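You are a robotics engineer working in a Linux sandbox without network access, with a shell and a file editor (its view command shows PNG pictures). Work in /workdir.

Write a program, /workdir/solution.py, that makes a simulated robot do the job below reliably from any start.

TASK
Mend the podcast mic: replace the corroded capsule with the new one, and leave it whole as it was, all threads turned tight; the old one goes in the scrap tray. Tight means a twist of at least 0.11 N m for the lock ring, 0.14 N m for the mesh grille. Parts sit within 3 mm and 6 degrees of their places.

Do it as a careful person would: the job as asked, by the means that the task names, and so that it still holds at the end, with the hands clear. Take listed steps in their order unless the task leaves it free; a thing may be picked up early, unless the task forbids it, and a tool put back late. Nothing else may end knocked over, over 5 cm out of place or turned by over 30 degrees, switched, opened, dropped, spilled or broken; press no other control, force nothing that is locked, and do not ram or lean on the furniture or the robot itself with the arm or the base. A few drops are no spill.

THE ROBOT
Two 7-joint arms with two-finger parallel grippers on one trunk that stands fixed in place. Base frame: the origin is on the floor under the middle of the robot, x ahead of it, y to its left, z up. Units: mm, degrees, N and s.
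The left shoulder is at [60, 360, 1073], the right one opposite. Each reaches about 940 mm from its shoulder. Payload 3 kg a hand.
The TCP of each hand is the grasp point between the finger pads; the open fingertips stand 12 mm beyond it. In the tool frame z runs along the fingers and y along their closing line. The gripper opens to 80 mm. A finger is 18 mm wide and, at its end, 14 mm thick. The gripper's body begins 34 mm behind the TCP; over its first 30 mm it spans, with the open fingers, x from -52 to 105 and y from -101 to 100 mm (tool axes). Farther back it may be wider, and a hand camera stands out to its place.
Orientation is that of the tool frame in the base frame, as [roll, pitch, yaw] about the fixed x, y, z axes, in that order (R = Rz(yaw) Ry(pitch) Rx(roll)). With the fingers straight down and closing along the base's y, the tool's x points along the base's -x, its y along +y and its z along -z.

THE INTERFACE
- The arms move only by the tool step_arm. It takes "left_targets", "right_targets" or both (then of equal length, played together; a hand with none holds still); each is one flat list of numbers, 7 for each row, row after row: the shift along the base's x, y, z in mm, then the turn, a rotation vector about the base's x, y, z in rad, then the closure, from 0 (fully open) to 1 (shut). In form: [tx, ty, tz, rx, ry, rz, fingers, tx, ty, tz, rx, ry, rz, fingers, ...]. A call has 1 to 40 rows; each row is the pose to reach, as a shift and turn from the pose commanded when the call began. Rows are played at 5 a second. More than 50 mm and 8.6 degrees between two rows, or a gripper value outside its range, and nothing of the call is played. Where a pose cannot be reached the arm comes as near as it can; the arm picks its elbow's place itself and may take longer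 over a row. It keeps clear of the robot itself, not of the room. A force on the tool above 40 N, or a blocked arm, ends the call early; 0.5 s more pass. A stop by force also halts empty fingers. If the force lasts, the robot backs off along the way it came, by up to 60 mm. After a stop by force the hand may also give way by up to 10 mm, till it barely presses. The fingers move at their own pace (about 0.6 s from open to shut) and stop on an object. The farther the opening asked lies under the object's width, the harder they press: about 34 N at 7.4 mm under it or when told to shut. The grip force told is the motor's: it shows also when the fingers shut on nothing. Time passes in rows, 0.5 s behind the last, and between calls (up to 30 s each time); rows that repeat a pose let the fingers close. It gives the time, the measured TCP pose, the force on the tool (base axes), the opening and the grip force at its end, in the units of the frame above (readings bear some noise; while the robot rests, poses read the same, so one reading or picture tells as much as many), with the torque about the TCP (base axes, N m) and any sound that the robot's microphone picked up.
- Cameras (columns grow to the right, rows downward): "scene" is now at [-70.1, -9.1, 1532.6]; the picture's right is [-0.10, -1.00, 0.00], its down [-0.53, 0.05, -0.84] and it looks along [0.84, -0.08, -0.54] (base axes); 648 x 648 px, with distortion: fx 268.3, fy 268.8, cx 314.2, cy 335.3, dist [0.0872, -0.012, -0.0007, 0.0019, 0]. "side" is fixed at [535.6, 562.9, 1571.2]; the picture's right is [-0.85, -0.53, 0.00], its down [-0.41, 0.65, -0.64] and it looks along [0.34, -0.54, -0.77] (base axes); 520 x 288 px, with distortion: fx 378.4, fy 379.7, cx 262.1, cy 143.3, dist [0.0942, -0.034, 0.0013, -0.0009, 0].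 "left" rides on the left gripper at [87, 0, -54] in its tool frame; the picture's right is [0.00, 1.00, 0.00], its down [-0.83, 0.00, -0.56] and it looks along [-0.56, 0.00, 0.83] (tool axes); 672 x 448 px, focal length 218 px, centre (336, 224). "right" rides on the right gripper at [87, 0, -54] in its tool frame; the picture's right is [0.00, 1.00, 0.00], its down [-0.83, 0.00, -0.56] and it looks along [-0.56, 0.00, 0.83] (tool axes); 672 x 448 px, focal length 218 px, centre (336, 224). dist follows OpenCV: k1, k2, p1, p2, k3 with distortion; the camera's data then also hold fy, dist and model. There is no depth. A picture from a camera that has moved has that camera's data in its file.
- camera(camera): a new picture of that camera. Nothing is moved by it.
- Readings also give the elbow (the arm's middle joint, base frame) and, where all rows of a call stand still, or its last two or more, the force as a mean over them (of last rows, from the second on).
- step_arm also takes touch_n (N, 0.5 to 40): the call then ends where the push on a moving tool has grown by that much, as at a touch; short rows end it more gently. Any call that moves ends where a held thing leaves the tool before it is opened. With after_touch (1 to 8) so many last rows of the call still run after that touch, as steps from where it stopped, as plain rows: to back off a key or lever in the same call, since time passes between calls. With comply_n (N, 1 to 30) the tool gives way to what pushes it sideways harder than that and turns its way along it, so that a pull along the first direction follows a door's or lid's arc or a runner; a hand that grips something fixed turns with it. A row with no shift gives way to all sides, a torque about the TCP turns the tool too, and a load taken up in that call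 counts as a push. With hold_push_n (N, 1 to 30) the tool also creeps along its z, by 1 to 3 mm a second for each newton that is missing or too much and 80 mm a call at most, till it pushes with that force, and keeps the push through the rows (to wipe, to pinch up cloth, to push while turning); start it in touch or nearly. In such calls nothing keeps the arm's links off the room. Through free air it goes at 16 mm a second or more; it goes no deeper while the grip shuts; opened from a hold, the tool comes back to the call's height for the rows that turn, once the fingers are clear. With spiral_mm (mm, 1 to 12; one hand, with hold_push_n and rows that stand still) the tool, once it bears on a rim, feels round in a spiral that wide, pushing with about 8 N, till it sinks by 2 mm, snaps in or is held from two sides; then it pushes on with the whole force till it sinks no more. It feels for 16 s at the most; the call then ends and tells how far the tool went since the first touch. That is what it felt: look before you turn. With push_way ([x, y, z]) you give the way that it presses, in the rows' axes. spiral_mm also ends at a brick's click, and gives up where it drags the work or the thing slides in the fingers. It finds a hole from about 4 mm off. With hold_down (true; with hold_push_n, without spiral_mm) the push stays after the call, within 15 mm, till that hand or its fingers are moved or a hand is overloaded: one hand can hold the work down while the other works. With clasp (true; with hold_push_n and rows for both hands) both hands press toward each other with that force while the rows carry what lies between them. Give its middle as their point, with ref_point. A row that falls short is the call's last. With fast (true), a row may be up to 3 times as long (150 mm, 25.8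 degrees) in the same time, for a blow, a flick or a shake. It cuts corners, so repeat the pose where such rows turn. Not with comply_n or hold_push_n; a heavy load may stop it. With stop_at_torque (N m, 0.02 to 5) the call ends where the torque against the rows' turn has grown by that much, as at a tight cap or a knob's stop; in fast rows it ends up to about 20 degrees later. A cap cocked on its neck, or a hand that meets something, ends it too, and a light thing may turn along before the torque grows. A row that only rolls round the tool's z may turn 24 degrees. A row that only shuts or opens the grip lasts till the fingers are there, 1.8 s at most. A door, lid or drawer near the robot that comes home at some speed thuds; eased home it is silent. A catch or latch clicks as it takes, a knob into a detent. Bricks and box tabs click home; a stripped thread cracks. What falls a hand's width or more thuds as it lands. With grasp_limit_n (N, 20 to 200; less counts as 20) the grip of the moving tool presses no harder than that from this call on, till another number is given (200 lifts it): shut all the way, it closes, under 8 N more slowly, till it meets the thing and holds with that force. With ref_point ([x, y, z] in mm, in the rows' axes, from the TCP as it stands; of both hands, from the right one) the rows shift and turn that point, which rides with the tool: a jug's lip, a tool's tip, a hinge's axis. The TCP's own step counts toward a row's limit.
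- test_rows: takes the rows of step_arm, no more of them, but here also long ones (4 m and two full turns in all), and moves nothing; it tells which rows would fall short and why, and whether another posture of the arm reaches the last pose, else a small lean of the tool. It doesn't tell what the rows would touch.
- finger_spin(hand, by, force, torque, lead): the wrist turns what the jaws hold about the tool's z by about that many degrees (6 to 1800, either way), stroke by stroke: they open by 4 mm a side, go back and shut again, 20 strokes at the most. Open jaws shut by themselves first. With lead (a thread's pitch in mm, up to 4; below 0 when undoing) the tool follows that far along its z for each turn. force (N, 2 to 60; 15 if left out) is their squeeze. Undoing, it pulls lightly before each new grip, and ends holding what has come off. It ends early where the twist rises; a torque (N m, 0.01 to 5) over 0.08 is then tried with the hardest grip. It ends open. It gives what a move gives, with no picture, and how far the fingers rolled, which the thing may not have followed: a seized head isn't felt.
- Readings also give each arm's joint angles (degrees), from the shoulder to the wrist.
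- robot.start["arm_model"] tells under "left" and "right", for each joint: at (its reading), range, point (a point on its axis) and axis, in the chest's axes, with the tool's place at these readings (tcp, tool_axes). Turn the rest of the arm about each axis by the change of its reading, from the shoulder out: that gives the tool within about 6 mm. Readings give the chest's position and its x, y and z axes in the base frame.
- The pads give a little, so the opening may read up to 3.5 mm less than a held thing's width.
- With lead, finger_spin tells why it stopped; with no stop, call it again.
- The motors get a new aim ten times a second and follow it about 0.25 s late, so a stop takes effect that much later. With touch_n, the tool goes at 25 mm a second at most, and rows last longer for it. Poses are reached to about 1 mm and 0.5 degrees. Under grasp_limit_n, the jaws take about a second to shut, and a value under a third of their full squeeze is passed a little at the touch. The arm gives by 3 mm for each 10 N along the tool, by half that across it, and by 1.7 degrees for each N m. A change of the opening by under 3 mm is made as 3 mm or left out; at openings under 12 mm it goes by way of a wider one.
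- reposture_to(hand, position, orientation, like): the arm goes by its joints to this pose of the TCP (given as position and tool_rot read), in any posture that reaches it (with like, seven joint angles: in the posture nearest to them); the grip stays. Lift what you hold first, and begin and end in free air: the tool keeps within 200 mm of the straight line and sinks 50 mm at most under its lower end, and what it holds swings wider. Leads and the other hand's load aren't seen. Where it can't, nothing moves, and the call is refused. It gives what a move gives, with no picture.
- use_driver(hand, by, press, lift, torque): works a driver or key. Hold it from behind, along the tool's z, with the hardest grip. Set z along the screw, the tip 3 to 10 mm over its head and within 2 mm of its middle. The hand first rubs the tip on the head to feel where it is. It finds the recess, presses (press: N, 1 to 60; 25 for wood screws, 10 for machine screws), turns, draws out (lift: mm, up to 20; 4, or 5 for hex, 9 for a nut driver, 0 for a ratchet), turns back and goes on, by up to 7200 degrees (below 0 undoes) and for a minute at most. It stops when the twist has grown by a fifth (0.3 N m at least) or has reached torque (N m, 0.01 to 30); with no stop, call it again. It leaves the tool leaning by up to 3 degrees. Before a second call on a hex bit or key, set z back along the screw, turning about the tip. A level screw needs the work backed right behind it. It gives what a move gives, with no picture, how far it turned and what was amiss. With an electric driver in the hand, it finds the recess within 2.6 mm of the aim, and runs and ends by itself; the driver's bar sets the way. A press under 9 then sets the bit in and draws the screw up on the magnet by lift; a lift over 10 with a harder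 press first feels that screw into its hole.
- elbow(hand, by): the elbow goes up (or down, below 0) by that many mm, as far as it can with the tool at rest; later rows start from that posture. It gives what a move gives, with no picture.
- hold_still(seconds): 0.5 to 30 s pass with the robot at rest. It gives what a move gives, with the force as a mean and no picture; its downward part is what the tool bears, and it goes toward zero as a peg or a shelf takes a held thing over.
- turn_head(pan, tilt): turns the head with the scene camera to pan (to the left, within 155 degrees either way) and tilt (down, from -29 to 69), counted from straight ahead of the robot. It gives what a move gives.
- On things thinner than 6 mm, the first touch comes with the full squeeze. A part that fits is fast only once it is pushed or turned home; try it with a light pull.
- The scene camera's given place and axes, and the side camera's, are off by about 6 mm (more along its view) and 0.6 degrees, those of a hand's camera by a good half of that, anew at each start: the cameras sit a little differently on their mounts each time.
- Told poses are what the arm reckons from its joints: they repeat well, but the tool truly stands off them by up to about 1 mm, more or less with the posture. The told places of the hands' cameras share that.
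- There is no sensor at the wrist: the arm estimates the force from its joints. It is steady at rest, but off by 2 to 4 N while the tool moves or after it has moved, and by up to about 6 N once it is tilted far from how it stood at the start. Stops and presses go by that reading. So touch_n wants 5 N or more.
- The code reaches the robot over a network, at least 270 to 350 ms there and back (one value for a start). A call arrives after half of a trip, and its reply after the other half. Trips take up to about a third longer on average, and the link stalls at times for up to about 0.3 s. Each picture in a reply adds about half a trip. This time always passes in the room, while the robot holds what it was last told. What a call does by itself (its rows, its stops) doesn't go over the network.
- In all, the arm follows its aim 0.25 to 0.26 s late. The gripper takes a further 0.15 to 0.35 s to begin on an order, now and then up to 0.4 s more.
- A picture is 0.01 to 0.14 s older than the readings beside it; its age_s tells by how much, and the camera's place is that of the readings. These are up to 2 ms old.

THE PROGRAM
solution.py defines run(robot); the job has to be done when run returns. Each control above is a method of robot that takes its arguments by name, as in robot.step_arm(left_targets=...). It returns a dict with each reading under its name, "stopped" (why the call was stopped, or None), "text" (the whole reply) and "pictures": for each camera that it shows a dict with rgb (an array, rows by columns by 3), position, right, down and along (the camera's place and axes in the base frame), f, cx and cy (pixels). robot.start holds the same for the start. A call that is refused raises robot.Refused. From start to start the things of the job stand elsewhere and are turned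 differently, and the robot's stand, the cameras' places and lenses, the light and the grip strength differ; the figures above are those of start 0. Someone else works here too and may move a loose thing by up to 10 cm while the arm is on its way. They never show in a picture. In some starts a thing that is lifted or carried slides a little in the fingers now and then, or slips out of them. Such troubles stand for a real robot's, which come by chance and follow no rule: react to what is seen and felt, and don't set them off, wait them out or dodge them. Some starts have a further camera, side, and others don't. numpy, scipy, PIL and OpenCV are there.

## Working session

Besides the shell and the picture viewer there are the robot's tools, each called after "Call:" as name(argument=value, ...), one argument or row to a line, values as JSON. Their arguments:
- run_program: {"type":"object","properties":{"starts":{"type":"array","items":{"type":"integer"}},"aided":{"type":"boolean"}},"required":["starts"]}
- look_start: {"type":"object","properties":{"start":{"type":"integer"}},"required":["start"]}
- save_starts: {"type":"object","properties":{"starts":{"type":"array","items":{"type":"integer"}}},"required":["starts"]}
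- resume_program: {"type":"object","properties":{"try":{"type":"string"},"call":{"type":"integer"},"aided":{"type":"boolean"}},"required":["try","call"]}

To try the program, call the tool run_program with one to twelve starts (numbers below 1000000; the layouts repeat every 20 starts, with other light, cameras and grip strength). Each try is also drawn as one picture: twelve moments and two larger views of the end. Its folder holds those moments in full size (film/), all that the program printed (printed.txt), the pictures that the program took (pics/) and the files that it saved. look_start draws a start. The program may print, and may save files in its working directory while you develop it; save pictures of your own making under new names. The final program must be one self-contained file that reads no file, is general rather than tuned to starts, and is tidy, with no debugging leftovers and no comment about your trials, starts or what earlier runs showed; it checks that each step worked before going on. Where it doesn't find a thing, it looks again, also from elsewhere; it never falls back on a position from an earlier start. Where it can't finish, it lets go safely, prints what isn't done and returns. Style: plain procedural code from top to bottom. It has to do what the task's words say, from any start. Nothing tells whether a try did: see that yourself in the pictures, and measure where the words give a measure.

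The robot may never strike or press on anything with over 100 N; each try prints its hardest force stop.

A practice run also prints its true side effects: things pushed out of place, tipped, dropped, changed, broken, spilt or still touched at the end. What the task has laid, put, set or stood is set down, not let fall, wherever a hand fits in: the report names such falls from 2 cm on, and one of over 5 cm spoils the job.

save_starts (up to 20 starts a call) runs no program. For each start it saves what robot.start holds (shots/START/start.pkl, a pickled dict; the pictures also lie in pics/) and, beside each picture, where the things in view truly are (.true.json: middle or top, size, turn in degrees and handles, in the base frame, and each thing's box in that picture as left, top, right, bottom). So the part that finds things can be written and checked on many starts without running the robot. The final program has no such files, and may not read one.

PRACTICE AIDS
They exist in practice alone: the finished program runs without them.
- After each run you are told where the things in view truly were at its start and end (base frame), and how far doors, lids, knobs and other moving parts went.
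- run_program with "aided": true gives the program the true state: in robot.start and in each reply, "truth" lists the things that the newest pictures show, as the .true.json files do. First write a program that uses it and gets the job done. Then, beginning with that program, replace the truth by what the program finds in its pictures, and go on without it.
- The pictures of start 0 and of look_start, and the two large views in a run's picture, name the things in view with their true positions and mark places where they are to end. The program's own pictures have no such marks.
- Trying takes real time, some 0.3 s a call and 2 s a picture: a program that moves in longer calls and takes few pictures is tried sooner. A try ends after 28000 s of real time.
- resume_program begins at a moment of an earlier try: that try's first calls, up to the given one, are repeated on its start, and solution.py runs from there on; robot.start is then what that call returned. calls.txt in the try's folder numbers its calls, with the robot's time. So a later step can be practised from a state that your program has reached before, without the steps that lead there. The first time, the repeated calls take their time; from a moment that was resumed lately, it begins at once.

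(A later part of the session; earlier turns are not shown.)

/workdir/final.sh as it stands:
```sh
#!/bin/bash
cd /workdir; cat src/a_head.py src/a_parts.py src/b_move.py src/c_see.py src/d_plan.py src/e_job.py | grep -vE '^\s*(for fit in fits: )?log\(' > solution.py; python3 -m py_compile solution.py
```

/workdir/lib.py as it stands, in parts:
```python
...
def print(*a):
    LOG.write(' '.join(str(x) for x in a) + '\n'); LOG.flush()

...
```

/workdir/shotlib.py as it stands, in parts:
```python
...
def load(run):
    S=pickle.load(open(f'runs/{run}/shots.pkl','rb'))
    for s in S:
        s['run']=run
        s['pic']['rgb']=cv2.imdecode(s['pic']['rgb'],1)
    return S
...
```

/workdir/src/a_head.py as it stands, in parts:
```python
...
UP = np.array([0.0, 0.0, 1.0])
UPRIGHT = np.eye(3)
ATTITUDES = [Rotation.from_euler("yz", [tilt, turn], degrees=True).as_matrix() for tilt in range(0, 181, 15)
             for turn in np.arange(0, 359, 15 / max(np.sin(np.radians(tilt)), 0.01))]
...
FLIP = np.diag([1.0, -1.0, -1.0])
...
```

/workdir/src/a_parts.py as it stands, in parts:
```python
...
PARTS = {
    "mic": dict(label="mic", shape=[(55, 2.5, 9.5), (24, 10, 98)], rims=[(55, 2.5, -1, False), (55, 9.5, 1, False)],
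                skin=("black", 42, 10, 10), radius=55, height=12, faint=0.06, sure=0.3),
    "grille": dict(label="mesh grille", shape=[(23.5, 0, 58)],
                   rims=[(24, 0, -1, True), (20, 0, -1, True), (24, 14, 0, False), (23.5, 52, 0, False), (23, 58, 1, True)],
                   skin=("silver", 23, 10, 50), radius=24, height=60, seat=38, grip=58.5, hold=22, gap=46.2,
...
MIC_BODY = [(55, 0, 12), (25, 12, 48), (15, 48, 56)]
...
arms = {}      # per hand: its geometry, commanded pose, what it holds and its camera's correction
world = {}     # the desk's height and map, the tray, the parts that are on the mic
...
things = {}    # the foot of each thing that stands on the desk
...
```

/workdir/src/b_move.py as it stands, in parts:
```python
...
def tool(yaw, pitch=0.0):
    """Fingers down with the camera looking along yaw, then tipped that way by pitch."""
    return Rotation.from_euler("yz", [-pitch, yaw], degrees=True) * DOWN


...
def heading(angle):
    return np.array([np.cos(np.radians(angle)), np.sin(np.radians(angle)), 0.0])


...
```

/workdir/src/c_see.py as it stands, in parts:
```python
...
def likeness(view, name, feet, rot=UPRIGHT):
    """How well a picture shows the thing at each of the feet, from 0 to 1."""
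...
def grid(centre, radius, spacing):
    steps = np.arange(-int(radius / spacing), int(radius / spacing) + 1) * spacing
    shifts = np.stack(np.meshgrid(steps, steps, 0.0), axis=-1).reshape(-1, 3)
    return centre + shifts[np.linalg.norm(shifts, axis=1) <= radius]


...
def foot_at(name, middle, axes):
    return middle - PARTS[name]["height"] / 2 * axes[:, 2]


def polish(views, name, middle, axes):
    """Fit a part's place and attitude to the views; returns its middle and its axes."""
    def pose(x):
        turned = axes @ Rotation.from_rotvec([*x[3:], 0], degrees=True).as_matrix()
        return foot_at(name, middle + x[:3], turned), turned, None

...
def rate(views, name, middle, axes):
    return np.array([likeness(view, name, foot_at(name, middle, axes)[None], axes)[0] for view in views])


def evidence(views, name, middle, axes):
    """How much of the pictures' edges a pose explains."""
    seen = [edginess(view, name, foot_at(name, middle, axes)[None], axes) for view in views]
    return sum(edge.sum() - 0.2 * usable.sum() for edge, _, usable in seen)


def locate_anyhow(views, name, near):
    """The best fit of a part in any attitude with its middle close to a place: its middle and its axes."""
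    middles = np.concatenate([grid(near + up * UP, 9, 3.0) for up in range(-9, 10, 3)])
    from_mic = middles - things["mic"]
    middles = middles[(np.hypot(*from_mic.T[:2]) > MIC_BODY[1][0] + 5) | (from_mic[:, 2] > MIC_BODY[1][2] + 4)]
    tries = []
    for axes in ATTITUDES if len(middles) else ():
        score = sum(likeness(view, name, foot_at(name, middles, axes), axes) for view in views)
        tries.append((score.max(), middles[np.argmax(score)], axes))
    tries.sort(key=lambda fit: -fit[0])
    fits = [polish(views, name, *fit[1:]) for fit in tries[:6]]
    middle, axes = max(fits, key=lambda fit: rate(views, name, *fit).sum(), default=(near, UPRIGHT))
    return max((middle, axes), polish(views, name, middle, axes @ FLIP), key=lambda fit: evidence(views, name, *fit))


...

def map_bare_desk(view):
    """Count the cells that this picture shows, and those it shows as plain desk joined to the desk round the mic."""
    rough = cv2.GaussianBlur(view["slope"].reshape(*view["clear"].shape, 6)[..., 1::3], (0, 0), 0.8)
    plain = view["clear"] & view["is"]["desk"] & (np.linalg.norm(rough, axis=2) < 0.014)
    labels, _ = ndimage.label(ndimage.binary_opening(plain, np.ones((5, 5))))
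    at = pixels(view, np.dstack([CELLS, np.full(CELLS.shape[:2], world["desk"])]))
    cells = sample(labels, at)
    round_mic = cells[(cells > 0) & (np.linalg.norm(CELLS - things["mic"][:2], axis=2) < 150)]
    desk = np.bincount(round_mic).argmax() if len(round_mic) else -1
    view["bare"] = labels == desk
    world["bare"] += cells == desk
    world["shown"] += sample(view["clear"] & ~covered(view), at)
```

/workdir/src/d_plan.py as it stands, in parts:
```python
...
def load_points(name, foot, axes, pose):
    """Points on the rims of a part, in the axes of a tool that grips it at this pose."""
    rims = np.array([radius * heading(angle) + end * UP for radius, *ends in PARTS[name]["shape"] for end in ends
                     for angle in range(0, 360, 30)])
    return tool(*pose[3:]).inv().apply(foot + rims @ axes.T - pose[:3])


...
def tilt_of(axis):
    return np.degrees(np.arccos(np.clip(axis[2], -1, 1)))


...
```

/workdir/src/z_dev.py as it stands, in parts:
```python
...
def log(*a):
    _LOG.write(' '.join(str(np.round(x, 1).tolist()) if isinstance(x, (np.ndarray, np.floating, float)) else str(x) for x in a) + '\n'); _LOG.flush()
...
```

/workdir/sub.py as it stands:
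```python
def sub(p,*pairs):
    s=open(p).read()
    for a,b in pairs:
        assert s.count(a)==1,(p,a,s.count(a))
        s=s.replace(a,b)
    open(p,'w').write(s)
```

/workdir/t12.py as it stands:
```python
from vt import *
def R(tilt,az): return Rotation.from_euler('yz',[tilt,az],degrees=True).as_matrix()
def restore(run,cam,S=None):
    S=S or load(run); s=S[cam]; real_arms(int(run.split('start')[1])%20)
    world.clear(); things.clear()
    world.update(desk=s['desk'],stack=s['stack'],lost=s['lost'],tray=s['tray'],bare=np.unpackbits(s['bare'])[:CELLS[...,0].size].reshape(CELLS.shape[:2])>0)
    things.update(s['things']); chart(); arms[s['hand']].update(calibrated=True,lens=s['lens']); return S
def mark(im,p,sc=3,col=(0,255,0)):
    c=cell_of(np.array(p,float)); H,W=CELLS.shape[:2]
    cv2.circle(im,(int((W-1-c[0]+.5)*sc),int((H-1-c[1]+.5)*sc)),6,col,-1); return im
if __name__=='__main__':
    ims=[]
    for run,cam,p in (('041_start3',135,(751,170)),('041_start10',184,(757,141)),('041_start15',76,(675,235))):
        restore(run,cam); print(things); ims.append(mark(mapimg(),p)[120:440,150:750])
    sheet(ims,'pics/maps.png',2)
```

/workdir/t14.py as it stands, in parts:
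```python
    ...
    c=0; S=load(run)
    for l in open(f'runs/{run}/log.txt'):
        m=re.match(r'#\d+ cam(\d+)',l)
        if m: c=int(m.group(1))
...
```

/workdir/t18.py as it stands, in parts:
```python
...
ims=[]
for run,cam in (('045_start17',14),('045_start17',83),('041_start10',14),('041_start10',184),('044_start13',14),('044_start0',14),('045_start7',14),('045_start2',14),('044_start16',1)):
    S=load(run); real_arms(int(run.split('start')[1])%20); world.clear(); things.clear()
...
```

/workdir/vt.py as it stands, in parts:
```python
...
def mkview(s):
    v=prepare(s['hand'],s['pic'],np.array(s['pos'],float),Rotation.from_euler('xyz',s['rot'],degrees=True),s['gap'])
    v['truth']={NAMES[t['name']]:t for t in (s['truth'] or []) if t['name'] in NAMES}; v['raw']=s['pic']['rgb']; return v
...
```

```bash
cd /workdir; python3 - <<'E'
from sub import sub
sub('src/c_see.py',
('''def locate_anyhow(views, name, near):
    """The best fit of a part in any attitude with its middle close to a place: its middle and its axes."""
    middles = np.concatenate([grid(near + up * UP, 9, 3.0) for up in range(-9, 10, 3)])
    from_mic = middles - things["mic"]
    middles = middles[(np.hypot(*from_mic.T[:2]) > MIC_BODY[1][0] + 5) | (from_mic[:, 2] > MIC_BODY[1][2] + 4)]
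    tries = []
    for axes in ATTITUDES if len(middles) else ():
        score = sum(likeness(view, name, foot_at(name, middles, axes), axes) for view in views)
        tries.append((score.max(), middles[np.argmax(score)], axes))
    tries.sort(key=lambda fit: -fit[0])
    fits = [polish(views, name, *fit[1:]) for fit in tries[:6]]
    middle, axes = max(fits, key=lambda fit: rate(views, name, *fit).sum(), default=(near, UPRIGHT))
    return max((middle, axes), polish(views, name, middle, axes @ FLIP), key=lambda fit: evidence(views, name, *fit))
''','''def rim_points(name, axes):
    """Points on the rims of a part, from its foot."""
    return np.array([radius * heading(angle) + end * UP for radius, *ends in PARTS[name]["shape"] for end in ends
                     for angle in range(0, 360, 30)]) @ axes.T


def possible(name, middles, axes):
    """At which of the middles a part would be neither in the desk nor in the mic's body."""
    points = foot_at(name, middles, axes)[..., None, :] + rim_points(name, axes) - things["mic"]
    radius, _, top = MIC_BODY[1]
    in_body = (np.linalg.norm(points[..., :2], axis=-1) < radius - 5) & (points[..., 2] < top - 6)
    return ~np.any(in_body | (points[..., 2] < -6), axis=-1)


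def locate_anyhow(views, name, near):
    """The best fit of a part in any attitude with its middle close to a place: score, middle, axes."""
    places = np.concatenate([grid(near + up * UP, 9, 3.0) for up in range(-9, 10, 3)])
    tries = []
    for axes in ATTITUDES:
        middles = places[possible(name, places, axes)]
        if len(middles):
            score = sum(likeness(view, name, foot_at(name, middles, axes), axes) for view in views)
            tries.append((score.max(), middles[np.argmax(score)], axes))
    tries.sort(key=lambda fit: -fit[0])
    fits = [fit for fit in (polish(views, name, *start[1:]) for start in tries[:6]) if possible(name, *fit)]
    if not fits:
        return 0.0, near, UPRIGHT
    middle, axes = max(fits, key=lambda fit: rate(views, name, *fit).sum())
    fit = max((middle, axes), polish(views, name, middle, axes @ FLIP),
              key=lambda fit: (possible(name, *fit), evidence(views, name, *fit)))
    return np.sort(rate(views, name, *fit))[-3:].mean(), *fit
'''),
('''def map_bare_desk(view):''','''def note_tray(views):
    """Take the tray's place from the view that shows it best; returns whether any shows it."""
    trays = [tray for tray in map(locate_tray, views) if tray is not None]
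    if trays:
        world["tray"] = max(trays, key=lambda tray: cv2.contourArea(tray.astype(np.float32)))
    return bool(trays)


def map_bare_desk(view):'''))
sub('src/d_plan.py',
('''    rims = np.array([radius * heading(angle) + end * UP for radius, *ends in PARTS[name]["shape"] for end in ends
                     for angle in range(0, 360, 30)])
    return tool(*pose[3:]).inv().apply(foot + rims @ axes.T - pose[:3])
''','''    return tool(*pose[3:]).inv().apply(foot + rim_points(name, axes) - pose[:3])
'''))
E
cat > t19.py <<'E'
from t12 import *
import re,glob,os
def setup2(S,c):
    s=S[c]; world.clear(); things.clear(); world.update(desk=s['desk'],stack=s['stack'],tray=s['tray']); things.update(s['things']); arms[s['hand']]['lens']=s['lens']
    return [mkview(S[i]) for i in range(c-3,c+1)]
if __name__=='__main__':
  for run,cs in (('046_start17',(115,)),('041_start3',(107,115)),('046_start11',(25,29,37,128,155)),('046_start18',(25,29,37)),('045_start17',(25,91)),('043_start10',(79,25,126))):
    S=load(run); c=0
    for l in open(f'runs/{run}/log.txt'):
        m=re.match(r'#\d+ cam(\d+)',l)
        if m: c=int(m.group(1))
        if l.startswith('FOUND') and c in cs:
            g=re.match(r'FOUND (\w+) (\[.*?\]) (\S+)',l); V=setup2(S,c); t0=time.time()
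            sc,m,ax=locate_anyhow(V,g.group(1),np.array(eval(g.group(2))))
            print(run,c,g.group(1),'was',g.group(2),g.group(3),'now %.2f'%sc,np.round(m),'%.0f'%tilt_of(ax[:,2]),np.round(np.sort(rate(V,g.group(1),m,ax)),2),l[l.index('true'):].strip(),'%.0fs'%(time.time()-t0),flush=True)
    del S
E
timeout 560 python3 t19.py
```

```text
046_start17 115 new was [689.7, 105.0, 788.8] 43.4 now 0.00 [690. 105. 789.] 0 [0.11 0.11 0.14 0.3 ] true [886.0, 96.0, 753.0] 97 2s
041_start3 107 new was [675.1, 34.4, 792.7] 112.5 now 0.23 [681.  38. 795.] 95 [0.14 0.22 0.24 0.25] true [760.0, 182.0, 757.0] 0 3s
041_start3 115 new was [677.8, 37.8, 791.2] 116.7 now 0.22 [685.  34. 798.] 109 [0.   0.16 0.16 0.33] true [760.0, 182.0, 757.0] 0 3s
046_start11 25 grille was [680.2, -2.1, 764.8] 89.6 now 0.36 [680.  -2. 765.] 90 [0.33 0.35 0.35 0.38] true [682.0, -2.0, 764.0] 90 7s
046_start11 29 grille was [700.4, -3.5, 764.7] 133.9 now 0.23 [695.  -2. 770.] 131 [0.15 0.2  0.21 0.28] true [682.0, -2.0, 764.0] 90 7s
046_start11 37 grille was [680.1, -2.2, 764.6] 89.4 now 0.36 [680.  -2. 764.] 91 [0.3  0.36 0.36 0.37] true [682.0, -2.0, 764.0] 90 8s
046_start11 128 new was [805.4, -9.2, 757.6] 2.0 now 0.54 [805.  -9. 758.] 2 [0.45 0.53 0.53 0.55] true [807.0, -8.0, 757.0] 0 9s
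046_start11 155 new was [726.2, -38.3, 752.4] 94.8 now 0.47 [726. -38. 752.] 95 [0.38 0.41 0.49 0.52] true [726.0, -38.0, 753.0] 97 7s
046_start18 25 grille was [977.9, 313.1, 778.5] 57.7 now 0.34 [978. 313. 779.] 57 [0.03 0.22 0.29 0.5 ] true [-488.0, 145.0, 24.0] 90 17s
046_start18 29 grille was [986.7, 255.6, 766.3] 40.3 now 0.34 [981. 252. 775.] 58 [0.06 0.26 0.3  0.47] true [-488.0, 145.0, 24.0] 90 15s
046_start18 37 grille was [981.4, 252.7, 776.0] 58.8 now 0.34 [981. 252. 776.] 59 [0.09 0.26 0.3  0.46] true [-488.0, 145.0, 24.0] 90 16s
045_start17 25 grille was [686.5, 105.2, 811.8] 1.2 now 0.55 [686. 105. 812.] 1 [0.51 0.51 0.55 0.6 ] true [686.0, 105.0, 811.0] 0 10s
045_start17 91 old was [525.9, 89.9, 734.8] 122.2 now 0.00 [526.  90. 735.] 0 [0.   0.06 0.06 0.1 ] true [620.0, -303.0, 13.0] 97 0s
043_start10 25 grille was [717.0, 199.4, 772.4] 72.5 now 0.44 [717. 199. 772.] 73 [0.39 0.42 0.43 0.46] true [717.0, 200.0, 771.0] 73 14s
043_start10 79 ring was [777.2, 224.2, 799.5] 1.2 now 0.46 [777. 224. 799.] 1 [0.4  0.42 0.44 0.52] true [777.0, 224.0, 798.0] 0 8s
043_start10 126 new was [705.5, 274.5, 752.8] 97.0 now 0.46 [705. 274. 753.] 98 [0.42 0.45 0.46 0.47] true [705.0, 275.0, 753.0] 97 6s
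```

```bash
cd /workdir && ls && wc -l src/*.py && cat src/a_head.py src/a_parts.py src/b_move.py
```

```text
L
LL
__pycache__
chk.py
dev.sh
drop.sh
e1.py
e2.py
ev.py
exp.sh
final.sh
lib.py
mk.sh
mont.py
pics
rs.py
runs
shotlib.py
shots
solution.py
src
src_v1
src_v2
start0
sub.py
summ.py
t1.py
t10.py
t11.py
t12.py
t13.py
t14.py
t15.py
t16.py
t17.py
t18.py
t19.py
t2.py
t3.py
t4.py
t5.py
t6.py
t7.py
t8.py
t9.py
v.py
vt.py
   25 src/a_head.py
   48 src/a_parts.py
  175 src/b_move.py
  334 src/c_see.py
  274 src/d_plan.py
  549 src/e_job.py
   20 src/x1.py
   26 src/x_collect.py
   12 src/x_exp.py
   30 src/x_turns.py
   19 src/y_drop.py
   62 src/z_dev.py
 1574 total
"""Replace the corroded capsule of a podcast mic.

The mic is taken apart from the top (grille, pop liner, lock ring, capsule) and
put together again in the reverse order. Lengths are in mm, angles in degrees.
"""
from contextlib import suppress
from itertools import islice, product

import cv2
import numpy as np
from scipy import ndimage
from scipy.optimize import least_squares
from scipy.spatial.transform import Rotation

HANDS = ("left", "right")
DOWN = Rotation.from_euler("y", 180, degrees=True)
UP = np.array([0.0, 0.0, 1.0])
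UPRIGHT = np.eye(3)
ATTITUDES = [Rotation.from_euler("yz", [tilt, turn], degrees=True).as_matrix() for tilt in range(0, 181, 15)
             for turn in np.arange(0, 359, 15 / max(np.sin(np.radians(tilt)), 0.01))]
RESTING = [axes for axes in ATTITUDES if round(axes[2, 2], 3) in (1, 0, -1)]
FLIP = np.diag([1.0, -1.0, -1.0])
CELL = 5.0
CELLS = np.stack(np.meshgrid(np.arange(300, 1200, CELL), np.arange(-700, 850, CELL), indexing="ij"), axis=-1)

MOST_STEPS, MOST_TRIES = 60, 4
GRIP = 30.0
CLEARANCE = 20.0
TILTS = (0, 8, -8, 15, -15, 22, -22, 27, -27, -35, -42, -50)
TIGHT = {"ring": 0.16, "grille": 0.2}
THREAD_TURN, THREAD_PITCH = 1080.0, 1.0
TRAY_SIZE, TRAY_HEIGHT, TRAY_FLOOR = np.array([100.0, 120.0]), 28.0, 4.0

# Each thing is round, and heights count from its foot.
#   shape: cylinders (radius, from, to)
#   rims:  circles (radius, height, +1 on a top face or -1 on a bottom face, whether all of it shows as an edge)
#   skin:  a colour and the band that has it (radius, from, to)
#   seat:  the height of its foot on the mic; grip: the TCP's height on it; gap: the opening that holds it
#   faint: the least contrast of its edges; sure: the likeness from which it counts as seen
CAPSULE = dict(shape=[(11, 12, 34), (13.5, 10, 12), (9, 0, 10)],
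               rims=[(9, 0, -1, False), (13.5, 10, -1, False), (10.5, 34, 1, False)],
               radius=13.5, height=34, seat=46, grip=28, hold=8, gap=21.9, faint=0.04, sure=0.3)
PARTS = {
    "mic": dict(label="mic", shape=[(55, 2.5, 9.5), (24, 10, 98)], rims=[(55, 2.5, -1, False), (55, 9.5, 1, False)],
                skin=("black", 42, 10, 10), radius=55, height=12, faint=0.06, sure=0.3),
    "grille": dict(label="mesh grille", shape=[(23.5, 0, 58)],
                   rims=[(24, 0, -1, True), (20, 0, -1, True), (24, 14, 0, False), (23.5, 52, 0, False), (23, 58, 1, True)],
                   skin=("silver", 23, 10, 50), radius=24, height=60, seat=38, grip=58.5, hold=22, gap=46.2,
                   faint=0.02, sure=0.25),
    "liner": dict(label="pop liner", shape=[(18.5, 0, 27)], rims=[(18.5, 0, -1, False), (12.2, 0, -1, True), (18, 27.5, 1, False)],
                  skin=("blue", 18.5, 8, 26), radius=18.5, height=28, seat=62, grip=19, hold=3, gap=36.8,
                  faint=0.04, sure=0.3),
    "ring": dict(label="lock ring", shape=[(18.4, 0, 14)],
                 rims=[(18.4, 0, -1, True), (15, 0, -1, True), (18.4, 14, 1, True), (11.6, 14, 1, True)],
                 skin=("silver", 15, 14, 14), radius=18.5, height=14, seat=48, grip=14.5, hold=1, gap=35.4,
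                 faint=0.025, sure=0.3),
    "old": dict(CAPSULE, label="corroded capsule", skin=("brown", 11, 12, 30)),
    "new": dict(CAPSULE, label="new capsule", skin=("gold", 11, 12, 30)),
}
MIC_BODY = [(55, 0, 12), (25, 12, 48), (15, 48, 56)]
BROKEN = ["old", "ring", "liner", "grille"]
MENDED = ["new", "ring", "liner", "grille"]

robot = None
reading = {}   # the newest reply of a move
arms = {}      # per hand: its geometry, commanded pose, what it holds and its camera's correction
world = {}     # the desk's height and map, the tray, the parts that are on the mic
screwed = {}   # how far each threaded part is turned onto its thread
things = {}    # the foot of each thing that stands on the desk


class Trouble(Exception):
    """A step did not work."""

# ---------------------------------------------------------------- moving

def tool(yaw, pitch=0.0):
    """Fingers down with the camera looking along yaw, then tipped that way by pitch."""
    return Rotation.from_euler("yz", [-pitch, yaw], degrees=True) * DOWN


def measured(hand):
    return (np.array(reading[hand + "_position"], float),
            Rotation.from_euler("xyz", reading[hand + "_tool_rot"], degrees=True))


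def take_measured_pose(hand):
    arm = arms[hand]
    arm["pos"], arm["rot"] = measured(hand)
    axes = arm["rot"].as_matrix()
    yaw = np.degrees(np.arctan2(-axes[0, 1], axes[1, 1]))
    arm["yaw"] += (yaw - arm["yaw"] + 180) % 360 - 180
    arm["pitch"] = np.degrees(np.arcsin(-axes[2, 0]))


def set_up_arms():
    reading.update(robot.start)
    chest = np.array(reading["chest position"], float)
    for hand in HANDS:
        model = robot.start["arm_model"][hand]
        point, axis = np.array(model["point"]), np.array(model["axis"])
        to_tcp = np.array(model["tcp"]) - point[5]
        drop = abs(to_tcp @ axis[6])
        arms[hand] = dict(
            shoulder=chest + point[0], drop=drop, offset=np.sqrt(to_tcp @ to_tcp - drop ** 2),
            span=np.linalg.norm(point[3] - point[1]) + np.linalg.norm(point[5] - point[3]),
            sense=np.sign(axis[6][2]), roll=np.sort(np.sign(axis[6][2]) * np.array(model["range"][6])),
            yaw=0.0, opening=80.0, held=None, lens=np.zeros(6), calibrated=False)
        take_measured_pose(hand)


def slack(hand, pos, rot):
    """How much farther the arm could stretch with its tool at this pose."""
    arm = arms[hand]
    along = rot.apply(UP)
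    out = pos - arm["drop"] * along - arm["shoulder"]
    axial = out @ along
    return arm["span"] - np.hypot(axial, np.linalg.norm(out - axial * along) - arm["offset"])


def bearing(hand, xy):
    """The direction from the shoulder to a place."""
    dx, dy = np.asarray(xy)[:2] - arms[hand]["shoulder"][:2]
    return np.degrees(np.arctan2(dy, dx))


def heading(angle):
    return np.array([np.cos(np.radians(angle)), np.sin(np.radians(angle)), 0.0])


def within_reach(hand, pos, rot, spare=8.0):
    """The position, drawn toward the shoulder as far as is needed to reach it."""
    pos = np.array(pos, float)
    for _ in range(20):
        short = spare - slack(hand, pos, rot)
        if short < 0.05:
            break
        pos -= short * heading(bearing(hand, pos))
    return pos


def play(hand, rows, **options):
    """Play rows of (shift, turn, opening); returns whether they ran to their end."""
    flat = [float(v) for shift, turn, opening in rows for v in (*shift, *turn, 1 - opening / 80)]
    reading.update(robot.step_arm(**{hand + "_targets": flat}, **options))
    arm = arms[hand]
    if arm["held"] and ("left the tool" in str(reading["stopped"]) or reading[hand + "_finger_gap"] < arm["width"] - 7):
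        name, arm["held"] = arm["held"], None
        take_measured_pose(hand)
        if name not in world["stack"]:
            lose(name, hand, arm["pos"])
        raise Trouble(f"the {PARTS[name]['label']} slipped out of the fingers")
    return not reading["stopped"] and "out of reach" not in reading["text"]


def lose(name, hand, near):
    """Note that a part has to be looked for."""
    things.pop(name, None)
    if name in world["stack"]:
        world["stack"].remove(name)
    world["lost"][name] = hand, np.array([*near[:2], world["desk"]])


def pose_of(hand):
    return np.array([*arms[hand]["pos"], arms[hand]["yaw"], arms[hand]["pitch"]])


def follow(hand, poses, step=40.0, **options):
    """Go through poses of (x, y, z, yaw, pitch) in straight lines; returns whether nothing stopped the tool."""
    arm = arms[hand]
    path = [pose_of(hand)]
    for pose in poses:
        way = pose - path[-1]
        count = int(max(np.linalg.norm(way[:3]) / step, np.hypot(*way[3:]) / 7.5)) + 1
        path += list(np.linspace(path[-1], pose, count + 1)[1:])
    for first in range(1, len(path), 20):
        rows = []
        for pose in path[first:first + 20]:
            rot = tool(*pose[3:])
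            pos = within_reach(hand, pose[:3], rot, 5.0)
            rows.append((pos - arm["pos"], (rot * arm["rot"].inv()).as_rotvec(), arm["opening"]))
        if not play(hand, rows, **options):
            take_measured_pose(hand)
            return False
        arm.update(pos=pos, rot=rot, yaw=pose[3], pitch=pose[4])
    return True


def playable(hand, poses):
    """Whether the arm's joints allow it to go through these poses."""
    arm = arms[hand]
    stops = [pose_of(hand), *poses]
    path = np.concatenate([np.linspace(start, end, 9)[1:] for start, end in zip(stops, stops[1:])])
    rows = [(*pose[:3] - arm["pos"], *(tool(*pose[3:]) * arm["rot"].inv()).as_rotvec(), 0) for pose in path]
    return "fall short" not in robot.test_rows(**{hand + "_targets": np.ravel(rows).tolist()})["text"]


def move(hand, pos, yaw=None, pitch=None, **options):
    arm = arms[hand]
    goal = [*pos, arm["yaw"] if yaw is None else yaw, arm["pitch"] if pitch is None else pitch]
    return follow(hand, [np.array(goal)], **options)


def rise(hand, by, **options):
    return move(hand, arms[hand]["pos"] + by * UP, **options)


def settle(hand, pos, yaw=None, pitch=None):
    """Make a short move, then take out what the arm falls short by."""
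    move(hand, pos, yaw, pitch)
    miss = (pos - measured(hand)[0]) * [1, 1, 0]
    if 0.7 < np.linalg.norm(miss) < 3:
        move(hand, arms[hand]["pos"] + 0.7 * miss)


def lower(hand, by, speed=8.0, force=6.0):
    """Go down by so much at the most; returns whether the tool touched something."""
    arm = arms[hand]
    before = {key: arm[key] for key in ("pos", "rot", "yaw", "pitch")}
    if rise(hand, -by, step=speed / 5, touch_n=force):
        return False
    if "row's line" in str(reading["stopped"]):
        arm.update(before, pos=np.array([*before["pos"][:2], arm["pos"][2]]))
    return True


def spin(hand, name, by, **options):
    """Turn the gripped part along its thread, stroke by stroke; returns the angle that the fingers made."""
    arm = arms[hand]
    joint = reading[hand + "_joint angles"][6]
    reading.update(robot.finger_spin(hand=hand, by=by, force=GRIP, lead=np.sign(by) * THREAD_PITCH, **options))
    arm["yaw"] += arm["sense"] * (reading[hand + "_joint angles"][6] - joint)
    take_measured_pose(hand)
    arm["pitch"] = 0.0
    rolled = abs(float(reading["fingers rolled"]))
    if "still held" in str(reading["stopped"]):
        arm.update(held=name, opening=0)
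        screwed[name] = 0
    else:
        arm.update(held=None, opening=reading[hand + "_finger_gap"])
        screwed[name] = max(screwed[name] + np.sign(by) * rolled, 0)
    return rolled


def jaws(hand, opening, force=None):
    """Open to a width, or shut (0) with a force."""
    arms[hand].update(opening=opening, held=None)
    play(hand, [(0 * UP, 0 * UP, opening)], **({} if force is None else {"grasp_limit_n": force}))
```

```bash
cd /workdir && cat src/c_see.py
```

```text
# ---------------------------------------------------------------- seeing

def look(hand):
    """Take a picture with a hand's camera and prepare it for matching."""
    picture = robot.camera(camera=hand)["pictures"][hand]
    return prepare(hand, picture, *measured(hand), reading[hand + "_finger_gap"])


def prepare(hand, picture, pos, rot, gap):
    view = dict(hand=hand, origin=np.array(picture["position"], float), f=picture["f"],
                axes=np.array([picture[k] for k in ("right", "down", "along")], float),
                centre=np.array([picture["cx"], picture["cy"]]) - 0.5)
    rgb = cv2.GaussianBlur(picture["rgb"].astype(np.float32), (0, 0), 0.7)
    clear = np.ones(rgb.shape[:2], np.uint8)
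    clear[:2] = clear[:, :2] = clear[:, -2:] = 0
    body = pixels(view, pos + rot.apply([30.0, 0.0, -34.0]))
    clear[int(body[1]):] = 0
    for side in (-1, 1):
        corners = [(x, side * (gap / 2 + y), z) for x in (-12, 12)
                   for y, z in ((-1, 13), (16, 13), (-1, -10), (10, -34), (42, -34))]
        finger = pixels(view, pos + rot.apply(corners))
        cv2.fillConvexPoly(clear, cv2.convexHull(finger.astype(np.int32)), 0)
    view["clear"] = clear > 0
    plain = rgb[view["clear"] & (np.ptp(rgb, axis=2) < 0.3 * rgb.max(axis=2))]
    white = np.median(plain[plain[:, 1] >= np.percentile(plain[:, 1], 40)], axis=0)
    view["rgb"] = rgb = rgb / white
    view["slope"] = np.stack([cv2.Sobel(rgb, -1, 1, 0), cv2.Sobel(rgb, -1, 0, 1)], axis=2) / 8
    light = rgb.mean(axis=2)
    red, _, blue = np.moveaxis(np.log((rgb + 0.05) / (rgb[..., 1:2] + 0.05)), 2, 0)
    tint = np.hypot(red, blue)
    view["is"] = dict(black=(light < 0.55) & (tint < 0.45),
                      silver=(light > 0.3) & (tint < 0.35),
                      blue=(blue > 0.3) & (red < -0.3),
                      gold=(blue < -0.4) & (red > 0.05) & (red < 0.45),
                      brown=(red > 0.25) & (blue < -0.05) & (light < 0.6),
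                      red=(red > 0.75) & (blue > -0.15),
                      desk=(light > 0.4) & (tint < 0.25))
    return view


def pixels(view, points, lens=None):
    """Where points show in a picture; lens is the camera's shift (mm) and turn (degrees) on its mount."""
    lens = arms[view["hand"]]["lens"] if lens is None else lens
    axes = Rotation.from_rotvec(-lens[3:], degrees=True).as_matrix()
    local = ((points - view["origin"]) @ view["axes"].T - lens[:3]) @ axes.T
    return view["centre"] + view["f"] * local[..., :2] / np.maximum(local[..., 2:], 1.0)


def sample(image, at):
    """The nearest pixels; what lies outside reads as the border."""
    return image[np.clip(np.rint(at[..., 1]), 0, image.shape[0] - 1).astype(int),
                 np.clip(np.rint(at[..., 0]), 0, image.shape[1] - 1).astype(int)]


def hidden(points, eye, shape):
    """Which points have one of the shape's cylinders between them and the eye."""
    ray = eye - points
    rise = np.where(np.abs(ray[..., 2]) < 1e-6, 1e-6, ray[..., 2])
    nearest = -np.sum(points[..., :2] * ray[..., :2], axis=-1) / (np.sum(ray[..., :2] ** 2, axis=-1) + 1e-9)
    blocked = np.zeros(points.shape[:-1], bool)
    for radius, low, high in shape:
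        ends = np.array([low + 0.2 - points[..., 2], high - 0.2 - points[..., 2]]) / rise
        enter, leave = np.maximum(ends.min(axis=0), 0), np.minimum(ends.max(axis=0), 1)
        spot = points[..., :2] + np.clip(nearest, enter, leave)[..., None] * ray[..., :2]
        blocked |= (enter < leave) & (np.sum(spot ** 2, axis=-1) < (radius - 0.1) ** 2)
    return blocked


def outline(name, eye, spacing):
    """The edges of a thing as seen from each eye, in its own axes: points, tangents, which show."""
    part = PARTS[name]
    facing = np.arctan2(eye[:, 1:2], eye[:, :1])
    points, tangents, shown = [], [], []

    def add(radius, angle, height, shows, upright=False):
        angle, height, shows = np.broadcast_arrays(angle, height, shows)
        cos, sin = np.cos(angle), np.sin(angle)
        points.append(np.stack([radius * cos, radius * sin, height], axis=-1))
        tangents.append(0 * points[-1] + UP if upright else np.stack([-sin, cos, 0 * cos], axis=-1))
        shown.append(shows)

    for radius, height, face, whole in part["rims"]:
        count = int(2 * np.pi * radius / spacing)
        angle = (np.arange(count) + 0.5) * 2 * np.pi / count - np.pi
        face_shows = (eye[:, 2:] - height) * face > 0
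        add(radius, facing + angle, height, np.where(face_shows, whole | (abs(angle) > 1.4), abs(angle) < 1.2))
    radius, low, high = part["shape"][0]
    graze = np.arccos(np.minimum(radius / np.hypot(eye[:, :1], eye[:, 1:2]), 1))
    for side in (-1, 1):
        add(radius, facing + side * graze, np.arange(low + 3, high - 2.9, spacing), graze > 0, True)
    points, tangents, shown = (np.concatenate(a, axis=1) for a in (points, tangents, shown))
    return points, tangents, shown & ~hidden(points, eye[:, None], part["shape"])


def projected(view, name, feet, rot, spacing):
    """The outline of a thing at each of the feet: own points, pixels, edge normals, which show, which are in view."""
    points, tangents, shown = outline(name, (view["origin"] - feet) @ rot, spacing)
    placed = feet[:, None] + points @ rot.T
    at = pixels(view, placed)
    way = pixels(view, placed + 0.5 * tangents @ rot.T) - at
    normal = way[..., ::-1] * [1, -1] / (np.linalg.norm(way, axis=-1, keepdims=True) + 1e-9)
    return points, at, normal, shown, shown & sample(view["clear"], at)


def coloured(view, name, feet, rot):
    """The share of a thing's near side that has its colour, at each of the feet."""
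    colour, radius, low, high = PARTS[name]["skin"]
    eye = (view["origin"] - feet) @ rot
    angle = np.arctan2(eye[:, 1:2], eye[:, :1]) + np.tile([-0.8, -0.3, 0.3, 0.8], 3)
    height = np.repeat(np.linspace(low, high, 3), 4) + 0 * angle
    points = np.stack([radius * np.cos(angle), radius * np.sin(angle), height], axis=-1)
    return sample(view["is"][colour], pixels(view, feet[:, None] + points @ rot.T)).mean(axis=1)


def edginess(view, name, feet, rot):
    """For each point of the outline at each of the feet, how clear an edge shows there; which show and are in view."""
    _, at, normal, shown, usable = projected(view, name, feet, rot, PARTS[name]["shape"][0][0] / 5 + 1)
    slope = sample(view["slope"], at)
    across = np.linalg.norm(np.einsum("nmd,nmdc->nmc", normal, slope), axis=-1)
    along = np.sqrt(np.maximum(np.sum(slope ** 2, axis=(-1, -2)) - across ** 2, 0))
    return usable * np.maximum(across - 1.5 * along, 0) / (across + PARTS[name]["faint"]), shown, usable


def likeness(view, name, feet, rot=UPRIGHT):
    """How well a picture shows the thing at each of the feet, from 0 to 1."""
    score = coloured(view, name, feet, rot)
    score[score < 0.4] = 0
    chosen = np.flatnonzero(score)
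    for first in range(0, len(chosen), 3000):
        batch = chosen[first:first + 3000]
        edge, shown, usable = edginess(view, name, feet[batch], rot)
        count = np.maximum(usable.sum(axis=1), 0.75 * shown.sum(axis=1)) + 1
        score[batch] = np.sqrt(score[batch]) * edge.sum(axis=1) / count
    return score


def edges(view, name, foot, rot, span):
    """The picture's edges beside the expected outline: own points, edge pixels, normals, weights."""
    points, at, normal, _, usable = (a[0] for a in projected(view, name, foot[None], rot, 2.0))
    points, at, normal = points[usable], at[usable], normal[usable]
    steps = np.arange(-span, span + 0.01, 0.25)
    line = (at[:, None] + steps[:, None] * normal[:, None]).astype(np.float32)
    if not len(line):
        return points, at, normal, np.zeros(0)
    across, down = (cv2.remap(np.ascontiguousarray(view["slope"][:, :, i]), line, None, cv2.INTER_CUBIC)
                    for i in (0, 1))
    strength = np.linalg.norm(across * normal[:, :1, None] + down * normal[:, 1:, None], axis=-1)
    best = np.argmax(strength * (1 - 0.5 * (steps / span) ** 2), axis=1)
    around = np.clip(best[:, None] + np.arange(-5, 6), 0, len(steps) - 1)
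    peak = np.take_along_axis(strength, around, axis=1)
    share = np.maximum(peak - 0.7 * peak.max(axis=1, keepdims=True), 1e-9)
    offset = (share * steps[around]).sum(axis=1) / share.sum(axis=1)
    weight = peak.max(axis=1) / (peak.max(axis=1) + 2 * PARTS[name]["faint"])
    return points, at + offset[:, None] * normal, normal, weight


def solve(sightings, pose, leeway):
    """Fit (view, edges) pairs. pose(x) gives the thing's foot, its axes and the lens; x may stray by about leeway."""
    leeway = np.array(leeway, float)

    def misses(x):
        foot, rot, lens = pose(x)
        return np.concatenate([0.3 * x / leeway] + [
            weight * np.sum((pixels(view, foot + points @ rot.T, lens) - at) * normal, axis=1)
            for view, (points, at, normal, weight) in sightings])

    return least_squares(misses, 0 * leeway, loss="soft_l1", f_scale=0.4, x_scale=leeway).x


def refine(views, name, pose, leeway):
    x = np.zeros(len(leeway))
    for span in (4, 2.5, 2):
        x = solve([(view, edges(view, name, *pose(x)[:2], span)) for view in views], pose, leeway)
    return x


def grid(centre, radius, spacing):
    steps = np.arange(-int(radius / spacing), int(radius / spacing) + 1) * spacing
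    shifts = np.stack(np.meshgrid(steps, steps, 0.0), axis=-1).reshape(-1, 3)
    return centre + shifts[np.linalg.norm(shifts, axis=1) <= radius]


def locate(view, name, near, radius):
    """Where a thing stands upright within a radius of a place, or None."""
    feet = grid(near, radius, np.linalg.norm(near - view["origin"]) / 130)
    score = likeness(view, name, feet)
    foot = feet[np.argmax(score)]
    if score.max() > 0.5 * PARTS[name]["sure"]:
        foot = foot + [*refine([view], name, lambda x: (foot + [*x, 0], UPRIGHT, None), [3, 3]), 0]
        if likeness(view, name, foot[None])[0] > PARTS[name]["sure"]:
            return foot
    return None


def covered(view):
    """The pixels that show a known thing other than the mic's flat base."""
    mask = np.zeros(view["clear"].shape, np.uint8)
    for name, foot in things.items():
        for radius, *ends in mic_shape()[1:] if name == "mic" else PARTS[name]["shape"]:
            rims = [foot + (radius + 2) * heading(angle) + end * UP for end in ends for angle in range(0, 360, 20)]
            cv2.fillConvexPoly(mask, cv2.convexHull(pixels(view, np.array(rims)).astype(np.int32)), 1)
    return cv2.dilate(mask, np.ones((3, 3))) > 0


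def suspects(views, name, near):
    """Where on the desk, the mic's base or the tray a part may have come to rest: its middles, best first."""
    part = PARTS[name]
    ground = grid(near, 350, 2.5)
    ground = ground[sample(ndimage.binary_dilation(world["top"], iterations=6), cell_of(ground))]
    ground[:, 2] += TRAY_FLOOR * sample(tray_cells(), cell_of(ground))
    ground[np.linalg.norm(ground - things["mic"], axis=1) < PARTS["mic"]["radius"], 2] += PARTS["mic"]["height"]
    unknown = [~view["bare"] & ~covered(view) for view in views]
    middles, scores = [], []
    for axes in RESTING:
        places = ground + (part["height"] / 2 if abs(axes[2, 2]) > 0.5 else part["shape"][0][0]) * UP
        seen = [sample(mask, pixels(view, places)) for view, mask in zip(views, unknown)]
        bare = [sample(view["bare"], pixels(view, places)) for view in views]
        places = places[(np.sum(seen, axis=0) >= 2) & (np.sum(bare, axis=0) == 0)]
        middles.append(places)
        scores.append(sum(likeness(view, name, places - part["height"] / 2 * axes[:, 2], axes) for view in views))
    middles, scores = np.concatenate(middles), np.concatenate(scores)
    while scores.max(initial=0) > 0.4:
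        best = middles[np.argmax(scores)]
        yield best
        scores[np.linalg.norm(middles - best, axis=1) < 20] = 0


def foot_at(name, middle, axes):
    return middle - PARTS[name]["height"] / 2 * axes[:, 2]


def polish(views, name, middle, axes):
    """Fit a part's place and attitude to the views; returns its middle and its axes."""

    def pose(x):
        turned = axes @ Rotation.from_rotvec([*x[3:], 0], degrees=True).as_matrix()
        return foot_at(name, middle + x[:3], turned), turned, None

    x = refine(views, name, pose, [3, 3, 3, 8, 8])
    return middle + x[:3], pose(x)[1]


def rate(views, name, middle, axes):
    return np.array([likeness(view, name, foot_at(name, middle, axes)[None], axes)[0] for view in views])


def evidence(views, name, middle, axes):
    """How much of the pictures' edges a pose explains."""
    seen = [edginess(view, name, foot_at(name, middle, axes)[None], axes) for view in views]
    return sum(edge.sum() - 0.2 * usable.sum() for edge, _, usable in seen)


def rim_points(name, axes):
    """Points on the rims of a part, from its foot."""
    return np.array([radius * heading(angle) + end * UP for radius, *ends in PARTS[name]["shape"] for end in ends
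                     for angle in range(0, 360, 30)]) @ axes.T


def possible(name, middles, axes):
    """At which of the middles a part would be neither in the desk nor in the mic's body."""
    points = foot_at(name, middles, axes)[..., None, :] + rim_points(name, axes) - things["mic"]
    radius, _, top = MIC_BODY[1]
    in_body = (np.linalg.norm(points[..., :2], axis=-1) < radius - 5) & (points[..., 2] < top - 6)
    return ~np.any(in_body | (points[..., 2] < -6), axis=-1)


def locate_anyhow(views, name, near):
    """The best fit of a part in any attitude with its middle close to a place: score, middle, axes."""
    places = np.concatenate([grid(near + up * UP, 9, 3.0) for up in range(-9, 10, 3)])
    tries = []
    for axes in ATTITUDES:
        middles = places[possible(name, places, axes)]
        if len(middles):
            score = sum(likeness(view, name, foot_at(name, middles, axes), axes) for view in views)
            tries.append((score.max(), middles[np.argmax(score)], axes))
    tries.sort(key=lambda fit: -fit[0])
    fits = [fit for fit in (polish(views, name, *start[1:]) for start in tries[:6]) if possible(name, *fit)]
    if not fits:
        return 0.0, near, UPRIGHT
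    middle, axes = max(fits, key=lambda fit: rate(views, name, *fit).sum())
    fit = max((middle, axes), polish(views, name, middle, axes @ FLIP),
              key=lambda fit: (possible(name, *fit), evidence(views, name, *fit)))
    return np.sort(rate(views, name, *fit))[-3:].mean(), *fit


def on_plane(view, at, height):
    """Where the rays of pixels meet a level plane."""
    lens = arms[view["hand"]]["lens"]
    rays = np.c_[(at - view["centre"]) / view["f"], np.ones(len(at))]
    rays = Rotation.from_rotvec(lens[3:], degrees=True).apply(rays) @ view["axes"]
    origin = view["origin"] + lens[:3] @ view["axes"]
    return (origin + rays * (height - origin[2]) / np.minimum(rays[:, 2:], -0.05))[:, :2]


def locate_tray(view):
    """The corners of the red tray's footprint, or None unless all of it shows."""
    red = (view["is"]["red"] & view["clear"]).astype(np.uint8)
    red = cv2.morphologyEx(red, cv2.MORPH_OPEN, np.ones((2, 2)), anchor=(0, 0))
    count, labels, stats, _ = cv2.connectedComponentsWithStats(cv2.dilate(red, np.ones((5, 5))))
    for label in 1 + np.argsort(-stats[1:, cv2.CC_STAT_AREA])[:4]:
        hull = cv2.convexHull(np.argwhere((labels == label) & (red > 0))[:, ::-1].astype(np.float32))[:, 0]
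        if len(hull) < 4:
            continue
        low, high = (on_plane(view, hull, world["desk"] + z).astype(np.float32) for z in (4, TRAY_HEIGHT))
        area, shared = cv2.intersectConvexConvex(low, high)
        if area > 0.8 * np.prod(TRAY_SIZE):
            box = cv2.minAreaRect(shared)
            if np.abs(np.sort(box[1]) - TRAY_SIZE).max() < 14:
                return cv2.boxPoints(box).astype(float)
    return None


def note_tray(views):
    """Take the tray's place from the view that shows it best; returns whether any shows it."""
    trays = [tray for tray in map(locate_tray, views) if tray is not None]
    if trays:
        world["tray"] = max(trays, key=lambda tray: cv2.contourArea(tray.astype(np.float32)))
    return bool(trays)


def map_bare_desk(view):
    """Count the cells that this picture shows, and those it shows as plain desk joined to the desk round the mic."""
    rough = cv2.GaussianBlur(view["slope"].reshape(*view["clear"].shape, 6)[..., 1::3], (0, 0), 0.8)
    plain = view["clear"] & view["is"]["desk"] & (np.linalg.norm(rough, axis=2) < 0.014)
    labels, _ = ndimage.label(ndimage.binary_opening(plain, np.ones((5, 5))))
    at = pixels(view, np.dstack([CELLS, np.full(CELLS.shape[:2], world["desk"])]))
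    cells = sample(labels, at)
    round_mic = cells[(cells > 0) & (np.linalg.norm(CELLS - things["mic"][:2], axis=2) < 150)]
    desk = np.bincount(round_mic).argmax() if len(round_mic) else -1
    view["bare"] = labels == desk
    world["bare"] += cells == desk
    world["shown"] += sample(view["clear"] & ~covered(view), at)
```

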